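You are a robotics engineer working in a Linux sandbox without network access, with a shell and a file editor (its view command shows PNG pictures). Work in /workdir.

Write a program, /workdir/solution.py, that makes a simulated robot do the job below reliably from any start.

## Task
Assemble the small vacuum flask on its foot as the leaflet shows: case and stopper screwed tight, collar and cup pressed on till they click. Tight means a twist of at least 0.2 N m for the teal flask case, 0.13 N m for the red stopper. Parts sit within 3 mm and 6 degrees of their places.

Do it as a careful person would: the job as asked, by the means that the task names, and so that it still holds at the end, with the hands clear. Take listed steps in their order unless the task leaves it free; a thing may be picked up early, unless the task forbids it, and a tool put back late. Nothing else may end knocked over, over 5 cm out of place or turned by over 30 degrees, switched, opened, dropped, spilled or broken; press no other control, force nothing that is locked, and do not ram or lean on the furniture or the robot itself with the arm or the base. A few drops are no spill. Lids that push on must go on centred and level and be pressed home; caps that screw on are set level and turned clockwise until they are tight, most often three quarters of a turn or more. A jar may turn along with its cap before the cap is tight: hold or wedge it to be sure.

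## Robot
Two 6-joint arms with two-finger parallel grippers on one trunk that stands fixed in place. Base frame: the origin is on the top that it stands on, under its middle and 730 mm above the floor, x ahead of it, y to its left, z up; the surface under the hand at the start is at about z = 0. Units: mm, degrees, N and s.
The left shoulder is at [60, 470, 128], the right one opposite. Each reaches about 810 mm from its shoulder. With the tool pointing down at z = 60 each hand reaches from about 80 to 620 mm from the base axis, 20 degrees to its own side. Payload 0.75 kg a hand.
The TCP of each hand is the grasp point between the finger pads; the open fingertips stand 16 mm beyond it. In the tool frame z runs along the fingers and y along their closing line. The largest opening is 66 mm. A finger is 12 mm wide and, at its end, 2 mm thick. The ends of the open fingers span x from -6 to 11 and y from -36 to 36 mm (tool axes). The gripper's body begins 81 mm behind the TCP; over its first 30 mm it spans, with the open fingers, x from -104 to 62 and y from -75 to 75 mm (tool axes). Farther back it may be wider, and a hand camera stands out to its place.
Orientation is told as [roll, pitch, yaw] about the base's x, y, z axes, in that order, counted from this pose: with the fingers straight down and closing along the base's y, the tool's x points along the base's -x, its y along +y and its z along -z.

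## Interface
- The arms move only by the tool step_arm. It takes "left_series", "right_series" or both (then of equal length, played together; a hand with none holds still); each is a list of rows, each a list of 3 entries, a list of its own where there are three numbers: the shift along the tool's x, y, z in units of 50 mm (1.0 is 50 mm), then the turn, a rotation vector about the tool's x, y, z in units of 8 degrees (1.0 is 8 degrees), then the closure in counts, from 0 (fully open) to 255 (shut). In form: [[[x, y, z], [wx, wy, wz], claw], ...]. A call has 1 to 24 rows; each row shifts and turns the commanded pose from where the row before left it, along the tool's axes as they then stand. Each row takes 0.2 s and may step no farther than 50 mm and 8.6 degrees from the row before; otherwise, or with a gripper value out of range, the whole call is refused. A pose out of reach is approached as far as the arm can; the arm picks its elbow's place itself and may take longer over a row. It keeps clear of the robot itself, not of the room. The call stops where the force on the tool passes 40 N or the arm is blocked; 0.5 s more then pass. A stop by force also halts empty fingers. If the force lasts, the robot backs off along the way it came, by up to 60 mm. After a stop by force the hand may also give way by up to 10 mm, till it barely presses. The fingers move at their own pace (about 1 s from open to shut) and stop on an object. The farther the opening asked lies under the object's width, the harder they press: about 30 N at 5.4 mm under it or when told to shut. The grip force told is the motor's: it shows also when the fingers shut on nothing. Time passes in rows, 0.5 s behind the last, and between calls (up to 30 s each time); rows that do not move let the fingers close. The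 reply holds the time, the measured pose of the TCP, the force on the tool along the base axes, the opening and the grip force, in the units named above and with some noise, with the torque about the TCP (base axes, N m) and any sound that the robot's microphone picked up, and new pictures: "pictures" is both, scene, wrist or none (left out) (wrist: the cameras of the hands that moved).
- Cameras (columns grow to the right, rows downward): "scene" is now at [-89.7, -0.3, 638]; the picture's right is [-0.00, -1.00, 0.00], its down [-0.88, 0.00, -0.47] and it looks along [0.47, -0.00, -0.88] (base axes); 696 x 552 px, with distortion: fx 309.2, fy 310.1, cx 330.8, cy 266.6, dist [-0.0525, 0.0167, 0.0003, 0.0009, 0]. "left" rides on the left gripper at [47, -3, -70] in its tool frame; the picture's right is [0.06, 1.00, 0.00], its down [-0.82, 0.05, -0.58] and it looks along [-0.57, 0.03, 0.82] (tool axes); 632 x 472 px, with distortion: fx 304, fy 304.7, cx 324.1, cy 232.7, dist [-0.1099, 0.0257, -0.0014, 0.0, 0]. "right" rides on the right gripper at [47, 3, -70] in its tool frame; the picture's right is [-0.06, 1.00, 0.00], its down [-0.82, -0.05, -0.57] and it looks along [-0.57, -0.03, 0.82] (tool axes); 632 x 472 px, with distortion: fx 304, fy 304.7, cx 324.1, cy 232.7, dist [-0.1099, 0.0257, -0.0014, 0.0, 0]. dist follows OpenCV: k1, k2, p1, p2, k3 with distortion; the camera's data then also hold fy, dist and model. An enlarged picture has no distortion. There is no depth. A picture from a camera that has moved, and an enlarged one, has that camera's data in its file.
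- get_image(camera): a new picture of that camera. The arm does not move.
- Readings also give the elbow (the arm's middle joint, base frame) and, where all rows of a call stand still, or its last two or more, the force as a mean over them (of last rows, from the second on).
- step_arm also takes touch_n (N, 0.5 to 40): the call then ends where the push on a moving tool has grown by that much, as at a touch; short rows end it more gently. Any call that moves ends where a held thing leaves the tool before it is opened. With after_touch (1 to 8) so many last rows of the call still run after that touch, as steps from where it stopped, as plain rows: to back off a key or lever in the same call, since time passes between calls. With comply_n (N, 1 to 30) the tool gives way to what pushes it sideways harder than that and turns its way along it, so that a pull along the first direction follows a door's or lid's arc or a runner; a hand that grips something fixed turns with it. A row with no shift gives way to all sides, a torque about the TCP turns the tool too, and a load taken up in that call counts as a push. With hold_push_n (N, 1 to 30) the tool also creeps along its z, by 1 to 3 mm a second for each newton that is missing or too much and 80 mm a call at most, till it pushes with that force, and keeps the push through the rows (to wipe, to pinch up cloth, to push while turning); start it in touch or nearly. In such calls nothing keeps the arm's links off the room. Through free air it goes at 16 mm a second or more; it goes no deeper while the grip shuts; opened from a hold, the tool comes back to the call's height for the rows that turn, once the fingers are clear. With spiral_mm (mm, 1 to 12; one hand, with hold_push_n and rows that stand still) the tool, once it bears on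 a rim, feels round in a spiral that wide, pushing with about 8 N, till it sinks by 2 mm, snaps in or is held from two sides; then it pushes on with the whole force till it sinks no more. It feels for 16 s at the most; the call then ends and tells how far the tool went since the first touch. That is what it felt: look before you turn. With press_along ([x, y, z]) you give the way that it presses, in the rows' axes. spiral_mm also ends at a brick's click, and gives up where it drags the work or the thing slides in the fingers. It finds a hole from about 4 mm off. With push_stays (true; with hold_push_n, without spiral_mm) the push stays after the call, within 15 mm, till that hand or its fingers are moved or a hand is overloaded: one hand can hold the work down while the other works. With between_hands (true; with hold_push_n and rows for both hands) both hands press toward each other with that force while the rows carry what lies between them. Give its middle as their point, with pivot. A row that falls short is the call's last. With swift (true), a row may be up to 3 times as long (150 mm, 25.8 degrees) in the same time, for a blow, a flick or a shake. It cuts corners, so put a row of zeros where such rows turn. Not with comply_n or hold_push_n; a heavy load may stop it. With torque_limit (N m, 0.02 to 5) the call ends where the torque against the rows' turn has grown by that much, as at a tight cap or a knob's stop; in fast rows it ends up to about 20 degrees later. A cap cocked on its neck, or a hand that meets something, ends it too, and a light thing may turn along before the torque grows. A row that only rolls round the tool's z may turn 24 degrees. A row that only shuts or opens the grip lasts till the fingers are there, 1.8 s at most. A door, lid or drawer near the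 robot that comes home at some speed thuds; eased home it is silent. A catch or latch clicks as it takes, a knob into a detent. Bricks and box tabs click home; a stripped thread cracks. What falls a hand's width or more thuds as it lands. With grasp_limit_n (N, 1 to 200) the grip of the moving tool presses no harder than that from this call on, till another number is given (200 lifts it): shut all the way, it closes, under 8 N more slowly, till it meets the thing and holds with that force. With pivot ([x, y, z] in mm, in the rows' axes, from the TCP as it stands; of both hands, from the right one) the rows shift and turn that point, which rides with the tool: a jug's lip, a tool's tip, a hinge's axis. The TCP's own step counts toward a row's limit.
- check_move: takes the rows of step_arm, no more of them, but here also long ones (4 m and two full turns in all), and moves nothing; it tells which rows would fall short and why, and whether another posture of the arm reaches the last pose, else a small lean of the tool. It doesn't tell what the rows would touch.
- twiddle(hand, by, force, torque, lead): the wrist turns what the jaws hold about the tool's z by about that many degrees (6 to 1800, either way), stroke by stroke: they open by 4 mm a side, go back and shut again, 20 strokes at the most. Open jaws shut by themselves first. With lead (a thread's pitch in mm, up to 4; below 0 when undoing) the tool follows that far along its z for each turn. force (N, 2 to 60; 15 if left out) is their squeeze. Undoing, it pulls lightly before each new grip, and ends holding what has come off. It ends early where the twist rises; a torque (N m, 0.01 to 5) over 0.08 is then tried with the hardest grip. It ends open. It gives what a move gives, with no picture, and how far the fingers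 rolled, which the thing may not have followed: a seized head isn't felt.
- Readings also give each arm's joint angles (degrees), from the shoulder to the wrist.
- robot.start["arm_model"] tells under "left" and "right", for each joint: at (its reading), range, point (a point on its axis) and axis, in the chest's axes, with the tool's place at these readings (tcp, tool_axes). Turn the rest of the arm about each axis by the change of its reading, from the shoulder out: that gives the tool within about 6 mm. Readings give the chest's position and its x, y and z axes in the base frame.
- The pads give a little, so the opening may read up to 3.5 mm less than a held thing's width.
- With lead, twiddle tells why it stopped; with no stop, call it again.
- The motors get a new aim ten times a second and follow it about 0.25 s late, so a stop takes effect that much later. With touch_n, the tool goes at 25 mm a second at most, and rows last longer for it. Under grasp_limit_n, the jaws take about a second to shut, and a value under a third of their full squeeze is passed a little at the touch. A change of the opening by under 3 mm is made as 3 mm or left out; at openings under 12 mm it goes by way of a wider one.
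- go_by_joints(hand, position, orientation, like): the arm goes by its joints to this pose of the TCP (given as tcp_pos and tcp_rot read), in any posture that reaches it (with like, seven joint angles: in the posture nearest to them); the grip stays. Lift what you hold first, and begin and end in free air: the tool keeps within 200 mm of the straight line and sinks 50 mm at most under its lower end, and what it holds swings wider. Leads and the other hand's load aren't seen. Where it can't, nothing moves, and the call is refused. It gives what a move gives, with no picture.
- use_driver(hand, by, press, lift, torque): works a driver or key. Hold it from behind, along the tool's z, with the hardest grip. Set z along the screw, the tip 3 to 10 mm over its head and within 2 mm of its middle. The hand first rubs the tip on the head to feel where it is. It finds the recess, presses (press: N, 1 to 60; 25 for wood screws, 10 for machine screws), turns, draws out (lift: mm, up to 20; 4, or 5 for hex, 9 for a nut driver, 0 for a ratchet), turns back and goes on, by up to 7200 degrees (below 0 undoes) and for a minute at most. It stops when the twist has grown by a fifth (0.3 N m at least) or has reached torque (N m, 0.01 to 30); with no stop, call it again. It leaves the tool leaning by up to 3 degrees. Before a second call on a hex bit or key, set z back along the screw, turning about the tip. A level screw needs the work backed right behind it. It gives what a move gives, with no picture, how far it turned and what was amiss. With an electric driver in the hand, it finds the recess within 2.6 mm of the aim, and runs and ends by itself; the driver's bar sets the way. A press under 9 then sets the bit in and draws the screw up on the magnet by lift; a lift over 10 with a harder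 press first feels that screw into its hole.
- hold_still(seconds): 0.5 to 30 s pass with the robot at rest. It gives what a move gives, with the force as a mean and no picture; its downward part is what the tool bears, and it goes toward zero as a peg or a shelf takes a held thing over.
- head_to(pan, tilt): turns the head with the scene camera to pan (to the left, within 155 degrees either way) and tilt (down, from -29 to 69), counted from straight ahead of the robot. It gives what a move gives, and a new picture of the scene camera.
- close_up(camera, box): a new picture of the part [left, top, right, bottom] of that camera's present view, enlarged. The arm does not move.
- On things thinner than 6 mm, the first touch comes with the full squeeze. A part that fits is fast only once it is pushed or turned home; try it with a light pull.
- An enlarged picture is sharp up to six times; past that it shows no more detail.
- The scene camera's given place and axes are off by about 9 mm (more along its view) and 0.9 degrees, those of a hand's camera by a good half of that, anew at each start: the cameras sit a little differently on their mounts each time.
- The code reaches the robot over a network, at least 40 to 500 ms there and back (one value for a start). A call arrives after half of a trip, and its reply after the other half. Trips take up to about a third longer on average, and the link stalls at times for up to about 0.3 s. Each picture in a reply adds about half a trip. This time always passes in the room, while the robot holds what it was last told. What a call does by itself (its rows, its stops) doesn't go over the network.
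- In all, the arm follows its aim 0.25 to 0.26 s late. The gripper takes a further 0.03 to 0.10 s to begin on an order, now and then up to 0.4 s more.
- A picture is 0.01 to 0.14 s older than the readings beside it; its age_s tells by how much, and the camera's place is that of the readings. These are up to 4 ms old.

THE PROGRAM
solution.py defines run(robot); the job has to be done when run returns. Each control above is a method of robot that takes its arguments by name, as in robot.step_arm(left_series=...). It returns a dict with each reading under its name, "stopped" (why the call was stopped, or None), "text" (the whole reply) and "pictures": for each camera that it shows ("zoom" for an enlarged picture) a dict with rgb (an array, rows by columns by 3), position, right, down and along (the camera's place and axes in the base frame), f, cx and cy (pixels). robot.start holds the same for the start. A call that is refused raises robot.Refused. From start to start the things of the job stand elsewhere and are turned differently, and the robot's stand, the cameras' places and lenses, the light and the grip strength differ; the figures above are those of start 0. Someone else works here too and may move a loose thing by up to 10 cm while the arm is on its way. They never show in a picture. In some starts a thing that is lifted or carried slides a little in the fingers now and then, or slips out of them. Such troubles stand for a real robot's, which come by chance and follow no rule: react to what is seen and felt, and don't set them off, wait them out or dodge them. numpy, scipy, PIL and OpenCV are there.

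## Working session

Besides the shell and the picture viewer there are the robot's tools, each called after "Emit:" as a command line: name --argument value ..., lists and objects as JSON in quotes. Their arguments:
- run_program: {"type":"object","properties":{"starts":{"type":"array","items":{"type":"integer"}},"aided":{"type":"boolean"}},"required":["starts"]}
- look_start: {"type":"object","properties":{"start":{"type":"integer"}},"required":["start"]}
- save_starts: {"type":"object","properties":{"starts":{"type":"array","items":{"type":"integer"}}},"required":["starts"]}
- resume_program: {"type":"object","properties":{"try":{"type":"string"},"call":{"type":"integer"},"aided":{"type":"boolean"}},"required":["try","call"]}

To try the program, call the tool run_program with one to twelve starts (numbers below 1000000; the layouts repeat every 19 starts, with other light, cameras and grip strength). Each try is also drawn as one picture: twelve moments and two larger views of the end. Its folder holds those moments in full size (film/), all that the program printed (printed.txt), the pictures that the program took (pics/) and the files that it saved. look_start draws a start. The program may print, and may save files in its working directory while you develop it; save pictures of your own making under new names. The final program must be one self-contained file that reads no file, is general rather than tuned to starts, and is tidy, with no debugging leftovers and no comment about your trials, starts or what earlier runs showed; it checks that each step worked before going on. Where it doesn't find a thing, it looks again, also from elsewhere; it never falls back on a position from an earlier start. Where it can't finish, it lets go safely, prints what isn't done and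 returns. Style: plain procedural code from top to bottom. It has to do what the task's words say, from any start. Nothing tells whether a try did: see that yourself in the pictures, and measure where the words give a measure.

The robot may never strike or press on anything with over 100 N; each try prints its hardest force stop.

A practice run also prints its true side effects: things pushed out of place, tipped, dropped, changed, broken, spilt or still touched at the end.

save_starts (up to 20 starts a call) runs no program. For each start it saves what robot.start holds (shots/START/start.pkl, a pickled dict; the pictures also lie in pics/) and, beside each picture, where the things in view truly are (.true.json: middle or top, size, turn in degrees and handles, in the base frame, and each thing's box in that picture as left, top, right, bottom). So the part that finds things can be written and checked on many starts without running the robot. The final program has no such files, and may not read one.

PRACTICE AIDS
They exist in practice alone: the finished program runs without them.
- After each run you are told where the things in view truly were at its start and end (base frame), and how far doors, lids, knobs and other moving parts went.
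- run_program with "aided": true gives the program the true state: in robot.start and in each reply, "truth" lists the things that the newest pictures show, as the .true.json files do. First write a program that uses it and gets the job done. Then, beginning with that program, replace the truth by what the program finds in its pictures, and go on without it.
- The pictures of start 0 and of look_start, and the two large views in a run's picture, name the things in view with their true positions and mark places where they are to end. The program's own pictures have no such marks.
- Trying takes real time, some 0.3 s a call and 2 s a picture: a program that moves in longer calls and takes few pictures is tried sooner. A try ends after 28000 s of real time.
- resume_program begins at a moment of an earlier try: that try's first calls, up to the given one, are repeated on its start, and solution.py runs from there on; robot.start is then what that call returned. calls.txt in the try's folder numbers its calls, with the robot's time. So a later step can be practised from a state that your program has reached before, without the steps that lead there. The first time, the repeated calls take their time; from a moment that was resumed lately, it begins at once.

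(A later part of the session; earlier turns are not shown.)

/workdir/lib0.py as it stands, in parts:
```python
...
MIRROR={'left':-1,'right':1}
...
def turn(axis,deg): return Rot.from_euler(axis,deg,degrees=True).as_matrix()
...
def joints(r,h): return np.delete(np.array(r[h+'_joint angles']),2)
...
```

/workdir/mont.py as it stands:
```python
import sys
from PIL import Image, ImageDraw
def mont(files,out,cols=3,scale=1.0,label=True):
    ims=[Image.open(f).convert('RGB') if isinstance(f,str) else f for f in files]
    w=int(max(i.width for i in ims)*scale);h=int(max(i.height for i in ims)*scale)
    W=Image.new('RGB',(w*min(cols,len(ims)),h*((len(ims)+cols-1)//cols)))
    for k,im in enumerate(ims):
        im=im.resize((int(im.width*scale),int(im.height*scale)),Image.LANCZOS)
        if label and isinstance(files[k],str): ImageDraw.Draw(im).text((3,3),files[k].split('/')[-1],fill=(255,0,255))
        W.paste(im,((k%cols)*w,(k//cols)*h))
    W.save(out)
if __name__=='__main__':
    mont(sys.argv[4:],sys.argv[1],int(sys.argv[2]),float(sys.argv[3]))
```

View /tmp/a.png

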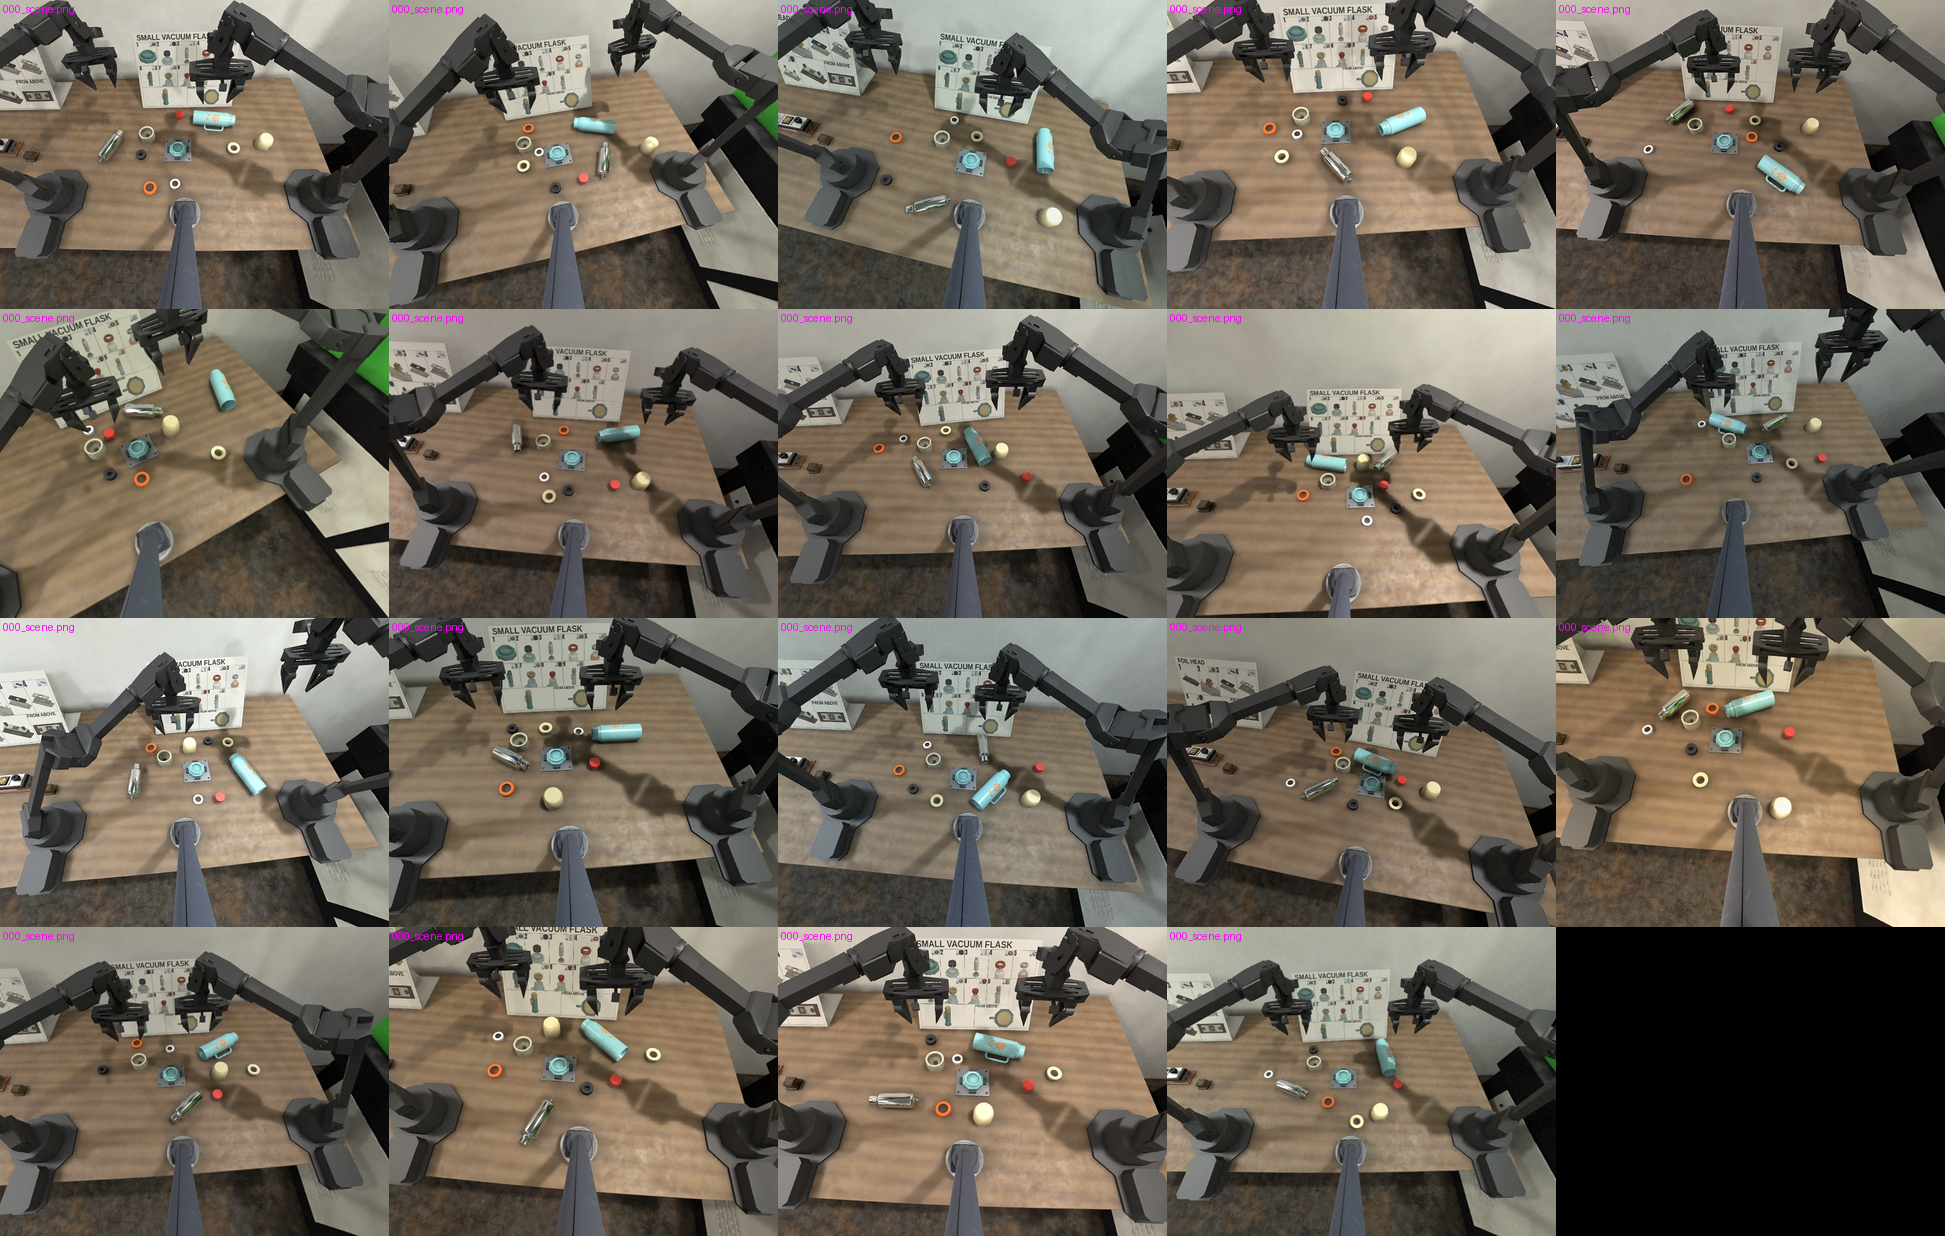

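```bash
cd /workdir; cat > /tmp/t2.py <<'E'
import sys; sys.path.insert(0,'/workdir')
from meas import *
L=pickle.load(open('runs/005_start3/log.pkl','rb'))+pickle.load(open('runs/005_start15/log.pkl','rb'))
print([(m,h,el) for m,h,el,r,z,t in L])
o=[Image.fromarray(z['rgb'][::-1,::-1]) for m,h,el,r,z,t in L if m in('liner',)]
o+=[Image.fromarray(z['rgb'][::-1,::-1]) for m,h,el,r,z,t in L if m in('case',)][:3]
mont(o,'/tmp/a.png',3,0.9)
E
python3 /tmp/t2.py; python3 -c "
import pickle,numpy as np
np.set_printoptions(precision=2,suppress=True,linewidth=160)
log,fr=pickle.load(open('/workdir/runs/007_start0/log.pkl','rb'));print(len(fr),[type(x) for x in fr[0]])"; python3 sysid2.py 006_start0 006_start16 | grep -A1 'mode [01]'
```

```text
[('ring', 'left', 80), ('ring', 'left', 55), ('ring', 'left', 30), ('seal', 'left', 80), ('seal', 'left', 55), ('seal', 'left', 30), ('collar', 'left', 80), ('collar', 'left', 55), ('collar', 'left', 30), ('foot', 'left', 80), ('foot', 'left', 55), ('foot', 'left', 30), ('cushion', 'right', 55), ('cushion', 'right', 30), ('case', 'right', 80), ('case', 'right', 55), ('case', 'right', 30), ('stopper', 'right', 55), ('stopper', 'right', 30), ('cup', 'right', 80), ('cup', 'right', 55), ('cup', 'right', 30), ('cushion', 'left', 80), ('cushion', 'left', 55), ('cushion', 'left', 30), ('ring', 'left', 80), ('ring', 'left', 55), ('ring', 'left', 30), ('seal', 'left', 55), ('seal', 'left', 30), ('foot', 'left', 80), ('foot', 'left', 55), ('foot', 'left', 30), ('case', 'right', 80), ('case', 'right', 55), ('case', 'right', 30), ('collar', 'right', 80), ('collar', 'right', 55), ('collar', 'right', 30), ('stopper', 'right', 80), ('stopper', 'right', 55), ('stopper', 'right', 30), ('cup', 'right', 80), ('cup', 'right', 55), ('cup', 'right', 30)]
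93 [<class 'int'>, <class 'numpy.ndarray'>, <class 'numpy.ndarray'>, <class 'numpy.ndarray'>]
006_start0 mode 1 22 rms [0.53 0.39 0.41 0.13 0.21 0.05] 
  off [-2.7  -2.28  1.17  6.55  0.96 -1.11] mount [ 4.04 -2.52  7.02 -0.55 -0.01  0.08] flex [-0.    0.53 -0.38  2.37  2.06  0.06] sc [0. 0. 0. 0. 0. 0. 0. 0. 0. 0. 0. 0.]
006_start0 mode 0 22 rms [0.51 0.61 1.48 0.1  0.13 0.05] 
  off [-2.6  -1.07  0.74  6.47  0.78 -1.03] mount [ 4.86 -2.25  5.27 -0.48 -0.12  0.07] flex [0. 0. 0. 0. 0. 0.] sc [0. 0. 0. 0. 0. 0. 0. 0. 0. 0. 0. 0.]
006_start0 mode 1 22 rms [0.53 0.39 0.41 0.13 0.21 0.05] 
  off [-2.7  -2.28  1.18  6.55  0.96 -1.11] mount [ 4.04 -2.52  7.02 -0.55 -0.01  0.08] flex [-0.    0.53 -0.38  2.37  2.06  0.06] sc [0. 0. 0. 0. 0. 0. 0. 0. 0. 0. 0. 0.]
--
006_start16 mode 1 23 rms [0.3  0.37 0.24 0.16 0.16 0.07] 
  off [-1.38 -1.87  1.48  4.3  -0.37 -1.68] mount [-2.98 -2.4   5.76  0.86  0.39  0.13] flex [ 0.    0.38 -0.91  2.85  1.9   0.09] sc [0. 0. 0. 0. 0. 0. 0. 0. 0. 0. 0. 0.]
006_start16 mode 0 23 rms [0.34 0.54 0.82 0.14 0.13 0.07] 
  off [-1.36 -1.08  0.56  4.32 -0.62 -1.69] mount [-2.67 -2.39  4.11  0.86  0.35  0.14] flex [0. 0. 0. 0. 0. 0.] sc [0. 0. 0. 0. 0. 0. 0. 0. 0. 0. 0. 0.]
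006_start16 mode 1 23 rms [0.3  0.37 0.24 0.16 0.16 0.07] 
  off [-1.38 -1.87  1.48  4.3  -0.37 -1.68] mount [-2.98 -2.4   5.75  0.86  0.39  0.13] flex [-0.    0.38 -0.91  2.85  1.9   0.09] sc [0. 0. 0. 0. 0. 0. 0. 0. 0. 0. 0. 0.]
```

View /tmp/a.png

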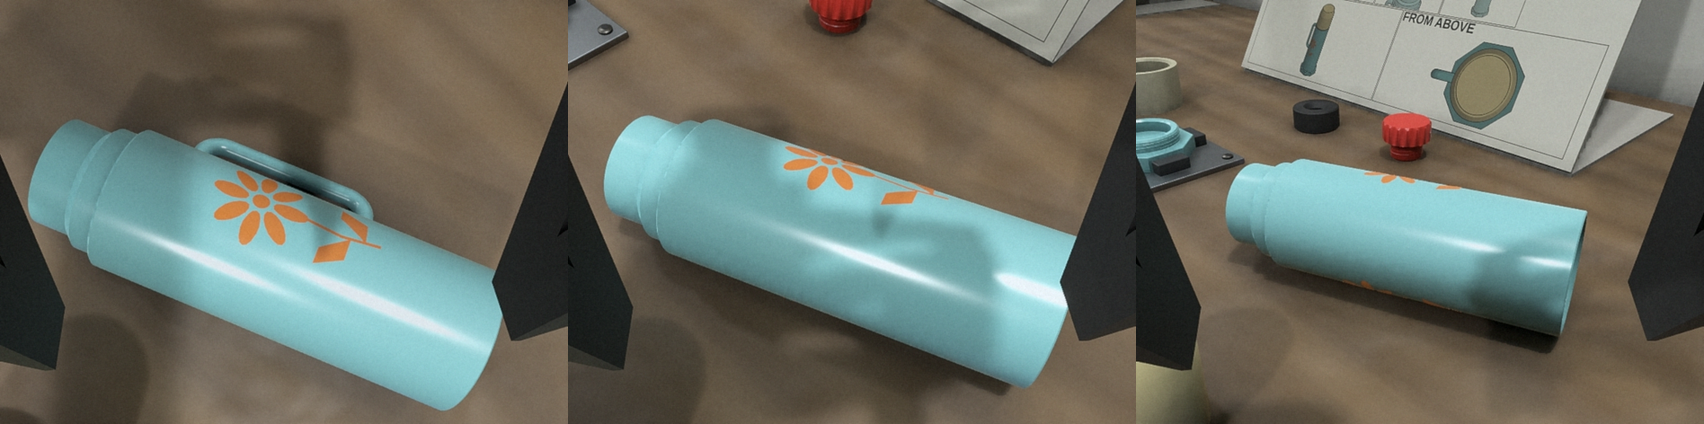

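```bash
cd /workdir; cat > /tmp/t3.py <<'E'
import sys; sys.path.insert(0,'/workdir')
from lib0 import *
def grav(h,q):
    def U(q):
        m=MIRROR[h];A=turn('z',m*q[0])@turn('y',q[1]);e=A@[59.55,0,300];B=A@turn('y',q[2]-90);w=e+B@[300,0,0];C=B@turn('x',m*q[3])@turn('y',q[4])@turn('x',m*q[5])
        return np.array([e[2],(w-e)[2],(C@[199.8,0,0])[2],(C@[0,0,100.])[2]])
    return np.array([-(U(q+0.01*np.eye(6)[j])-U(q))/np.radians(0.01) for j in range(6)])/300
log,fr=pickle.load(open('runs/007_start0/log.pkl','rb'))
for x in fr[:34]: print(*x)
for d in('006_start0','006_start16'):
    RAW=pickle.load(open(f'runs/{d}/log.pkl','rb'));prev=None;rows=[]
    for tag,h,qc,r,z,F in [x[:6] for x in RAW]:
        q=joints(r,h)
        if prev is not None: rows.append((q-qc,q-prev,grav(h,q)))
        prev=q
    for j in range(6):
        for s in(1,-1):
            S=[(l[j],G[j]@[1.5,1.2,.5,.1]) for l,m,G in rows if m[j]*s>3]
            print(d,j,s,[(round(float(g),1),round(float(l),2)) for l,g in sorted(S,key=lambda a:a[1])])
E
python3 /tmp/t3.py
```

```text
1 [61.59 31.23 51.06  0.2  98.7   1.59] [61.43 31.59 51.66  0.05 98.45  1.64] [61.4 31.7 51.6  0.1 98.5  1.6]
1 [61.79 31.73 51.36  0.4  98.9   1.79] [61.58 32.23 51.59  0.37 98.67  1.64] [61.6 32.3 51.5  0.4 98.7  1.6]
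1 [61.99 32.23 51.66  0.6  99.1   1.99] [61.69 32.62 51.52  0.6  98.94  1.88] [61.7 32.6 51.6  0.6 98.9  1.8]
1 [62.19 32.73 51.96  0.8  99.3   2.19] [61.87 33.24 51.68  0.65 99.06  2.07] [61.8 33.3 51.7  0.7 99.1  2. ]
1 [62.39 33.23 52.26  1.   99.5   2.39] [62.16 33.53 52.33  0.71 99.11  2.36] [62.1 33.6 52.2  0.7 99.2  2.3]
1 [62.59 33.73 52.56  1.2  99.7   2.59] [62.42 34.09 52.68  0.87 99.39  2.54] [62.4 34.2 52.4  0.8 99.6  2.5]
1 [62.79 34.23 52.86  1.4  99.9   2.79] [62.6  34.72 52.88  1.24 99.86  2.69] [62.6 34.7 52.9  1.2 99.9  2.7]
-1 [62.59 33.73 52.56  1.2  99.7   2.59] [62.62 34.82 52.99  1.14 99.65  2.69] [62.6 34.9 52.9  1.1 99.7  2.7]
-1 [62.39 33.23 52.26  1.   99.5   2.39] [62.54 34.87 52.82  1.13 99.67  2.61] [62.5 34.9 52.8  1.1 99.7  2.6]
-1 [62.19 32.73 51.96  0.8  99.3   2.19] [62.29 34.88 52.13  0.87 99.76  2.32] [62.3 34.9 52.2  0.9 99.7  2.3]
-1 [61.99 32.23 51.66  0.6  99.1   1.99] [62.09 34.86 52.02  0.73 99.5   2.1 ] [62.1 34.9 52.   0.7 99.5  2. ]
-1 [61.79 31.73 51.36  0.4  98.9   1.79] [61.87 34.35 51.7   0.47 99.24  1.84] [61.9 34.3 51.8  0.4 99.2  1.8]
-1 [61.59 31.23 51.06  0.2  98.7   1.59] [61.67 33.95 51.69  0.33 98.96  1.62] [61.7 33.9 51.7  0.4 99.   1.6]
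-1 [61.39 30.73 50.76  0.   98.5   1.39] [61.57 33.74 50.84 -0.11 98.92  1.55] [61.6 33.8 50.8 -0.1 99.   1.5]
-1 [61.19 30.23 50.46 -0.2  98.3   1.19] [61.24 32.95 50.88 -0.05 98.67  1.23] [61.2 33.  50.8 -0.1 98.8  1.2]
-1 [60.99 29.73 50.16 -0.4  98.1   0.99] [61.16 32.47 50.55 -0.47 98.59  1.09] [61.2 32.5 50.5 -0.5 98.7  1.1]
-1 [60.79 29.23 49.86 -0.6  97.9   0.79] [60.81 31.87 50.12 -0.5  98.21  0.83] [60.8 31.9 50.2 -0.5 98.3  0.7]
-1 [60.59 28.73 49.56 -0.8  97.7   0.59] [60.66 31.08 50.16 -0.62 97.97  0.57] [60.7 31.1 50.2 -0.6 98.   0.6]
-1 [60.39 28.23 49.26 -1.   97.5   0.39] [60.64 30.57 49.87 -1.03 97.57  0.5 ] [60.6 30.6 49.8 -1.  97.7  0.5]
-1 [60.19 27.73 48.96 -1.2  97.3   0.19] [60.42 30.46 49.37 -1.23 97.57  0.16] [60.4 30.4 49.5 -1.2 97.5  0.2]
-1 [59.99 27.23 48.66 -1.4  97.1  -0.01] [60.07 29.7  49.26 -1.32 97.44 -0.1 ] [60.  29.7 49.3 -1.3 97.5 -0.2]
1 [60.19 27.73 48.96 -1.2  97.3   0.19] [60.05 29.65 49.27 -1.31 97.38 -0.12] [60.  29.7 49.2 -1.3 97.5 -0.2]
1 [60.39 28.23 49.26 -1.   97.5   0.39] [60.23 29.6  49.36 -1.13 97.44  0.18] [60.3 29.7 49.3 -1.2 97.5  0.1]
1 [60.59 28.73 49.56 -0.8  97.7   0.59] [60.53 29.59 49.39 -1.05 97.63  0.49] [60.5 29.7 49.3 -1.  97.7  0.4]
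1 [60.79 29.23 49.86 -0.6  97.9   0.79] [60.69 29.65 49.71 -0.85 97.85  0.68] [60.7 29.7 49.7 -0.8 97.9  0.6]
1 [60.99 29.73 50.16 -0.4  98.1   0.99] [60.96 29.97 50.29 -0.64 98.05  0.97] [61.  29.9 50.3 -0.7 98.   1. ]
1 [61.19 30.23 50.46 -0.2  98.3   1.19] [61.02 30.15 51.16 -0.42 97.99  1.16] [61.  30.2 51.2 -0.4 98.   1.1]
1 [61.39 30.73 50.76 -0.   98.5   1.39] [61.21 30.82 51.34 -0.09 98.14  1.39] [61.2 30.8 51.5 -0.1 98.1  1.4]
0 [61.39 30.73 50.76 -0.   98.5   1.39] [61.34 31.01 51.46 -0.08 98.24  1.43] [61.3 31.  51.5 -0.1 98.2  1.4]
0 [61.39 30.73 50.76 -0.   98.5   1.39] [61.4  31.05 51.59 -0.18 98.17  1.38] [61.4 31.1 51.5 -0.1 98.3  1.4]
0 [61.39 30.73 50.76 -0.   98.5   1.39] [61.4  31.13 51.55 -0.18 98.23  1.38] [61.4 31.2 51.5 -0.1 98.3  1.4]
1 [ 49.38  -5.68 124.92   0.2   61.76 -10.62] [ 49.4   -4.62 124.79   0.03  61.87 -10.51] [ 49.4  -4.6 124.8   0.1  61.8 -10.6]
1 [ 49.58  -5.18 125.22   0.4   61.96 -10.42] [ 49.33  -4.72 125.4    0.29  61.81 -10.59] [ 49.4  -4.6 125.4   0.3  61.9 -10.6]
1 [ 49.78  -4.68 125.52   0.6   62.16 -10.22] [ 49.38  -4.67 125.4    0.61  61.92 -10.59] [ 49.4  -4.6 125.4   0.5  61.9 -10.6]
006_start0 0 1 [(0.0, -0.13), (0.0, -0.07), (0.0, -0.14), (0.0, -0.24), (0.0, -0.2)]
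006_start0 0 -1 [(0.0, -0.02), (0.0, 0.11), (0.0, 0.14), (0.0, 0.24)]
006_start0 1 1 [(1.4, 0.11), (1.7, 0.09), (1.9, 0.22), (1.9, 0.17), (1.9, 0.37), (2.1, 0.42), (2.4, 0.32), (2.4, 0.32)]
006_start0 1 -1 [(0.9, 1.04), (1.0, 1.07), (1.3, 1.57), (1.5, 1.62), (1.8, 1.99), (2.1, 2.37)]
006_start0 2 1 [(1.1, -0.09), (1.2, 0.03), (1.2, -0.13), (1.2, -0.02), (1.3, 0.13)]
006_start0 2 -1 [(1.1, 0.77), (1.2, 0.98), (1.2, 1.18), (1.2, 0.9), (1.2, 0.69), (1.2, 0.54), (1.2, 0.94), (1.2, 0.83)]
006_start0 3 1 [(-0.1, -0.23), (-0.0, -0.35), (-0.0, 0.3)]
006_start0 3 -1 [(-0.0, 0.0), (0.0, 0.05)]
006_start0 4 1 [(-0.1, -0.18), (-0.0, -0.3), (-0.0, -0.6), (-0.0, -0.21), (0.0, 0.08), (0.0, -0.23), (0.0, -0.22), (0.0, -0.19), (0.1, -0.33)]
006_start0 4 -1 [(0.0, 0.17), (0.1, 0.2), (0.1, 0.46), (0.2, 0.28)]
006_start0 5 1 [(-0.0, -0.34), (-0.0, -0.35), (-0.0, -0.37), (-0.0, -0.28), (-0.0, 0.0), (0.0, -0.3), (0.0, -0.3)]
006_start0 5 -1 [(0.0, -0.02), (0.0, 0.15), (0.0, 0.37), (0.0, 0.21), (0.0, 0.14), (0.0, 0.08)]
006_start16 0 1 [(0.0, -0.21), (0.0, -0.13), (0.0, -0.05), (0.0, -0.23), (0.0, -0.23)]
006_start16 0 -1 [(0.0, -0.0), (0.0, 0.16), (0.0, 0.1), (0.0, 0.16), (0.0, 0.28)]
006_start16 1 1 [(1.5, 0.09), (1.6, 0.01), (1.7, 0.05), (1.7, 0.25), (1.9, 0.14), (1.9, 0.24), (2.2, 0.16), (2.2, 0.16), (2.3, 0.55)]
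006_start16 1 -1 [(1.1, 1.36), (1.2, 1.7), (1.3, 1.52), (1.6, 1.79), (1.8, 2.25)]
006_start16 2 1 [(1.1, -0.17), (1.1, -0.41), (1.2, -0.05), (1.2, -0.07)]
006_start16 2 -1 [(1.1, 0.97), (1.2, 0.47), (1.2, 0.85), (1.2, 0.67), (1.2, 0.95), (1.2, 1.02), (1.2, 0.97), (1.2, 1.02), (1.2, 0.85)]
006_start16 3 1 [(-0.1, -0.44), (-0.0, -0.29)]
006_start16 3 -1 [(-0.0, 0.2), (0.0, 0.09)]
006_start16 4 1 [(-0.1, -0.08), (-0.0, 0.09), (-0.0, -0.38), (-0.0, -0.48), (-0.0, -0.19), (-0.0, -0.29), (0.0, -0.14), (0.0, -0.29), (0.0, -0.37)]
006_start16 4 -1 [(0.0, 0.16), (0.1, 0.57), (0.1, 0.31)]
006_start16 5 1 [(-0.0, -0.51), (-0.0, -0.31), (-0.0, -0.29), (-0.0, -0.38), (-0.0, -0.39), (0.0, -0.01), (0.0, -0.4), (0.0, -0.3)]
006_start16 5 -1 [(0.0, 0.41), (0.0, 0.38), (0.0, 0.29), (0.0, 0.09), (0.0, 0.11), (0.0, 0.28)]
```

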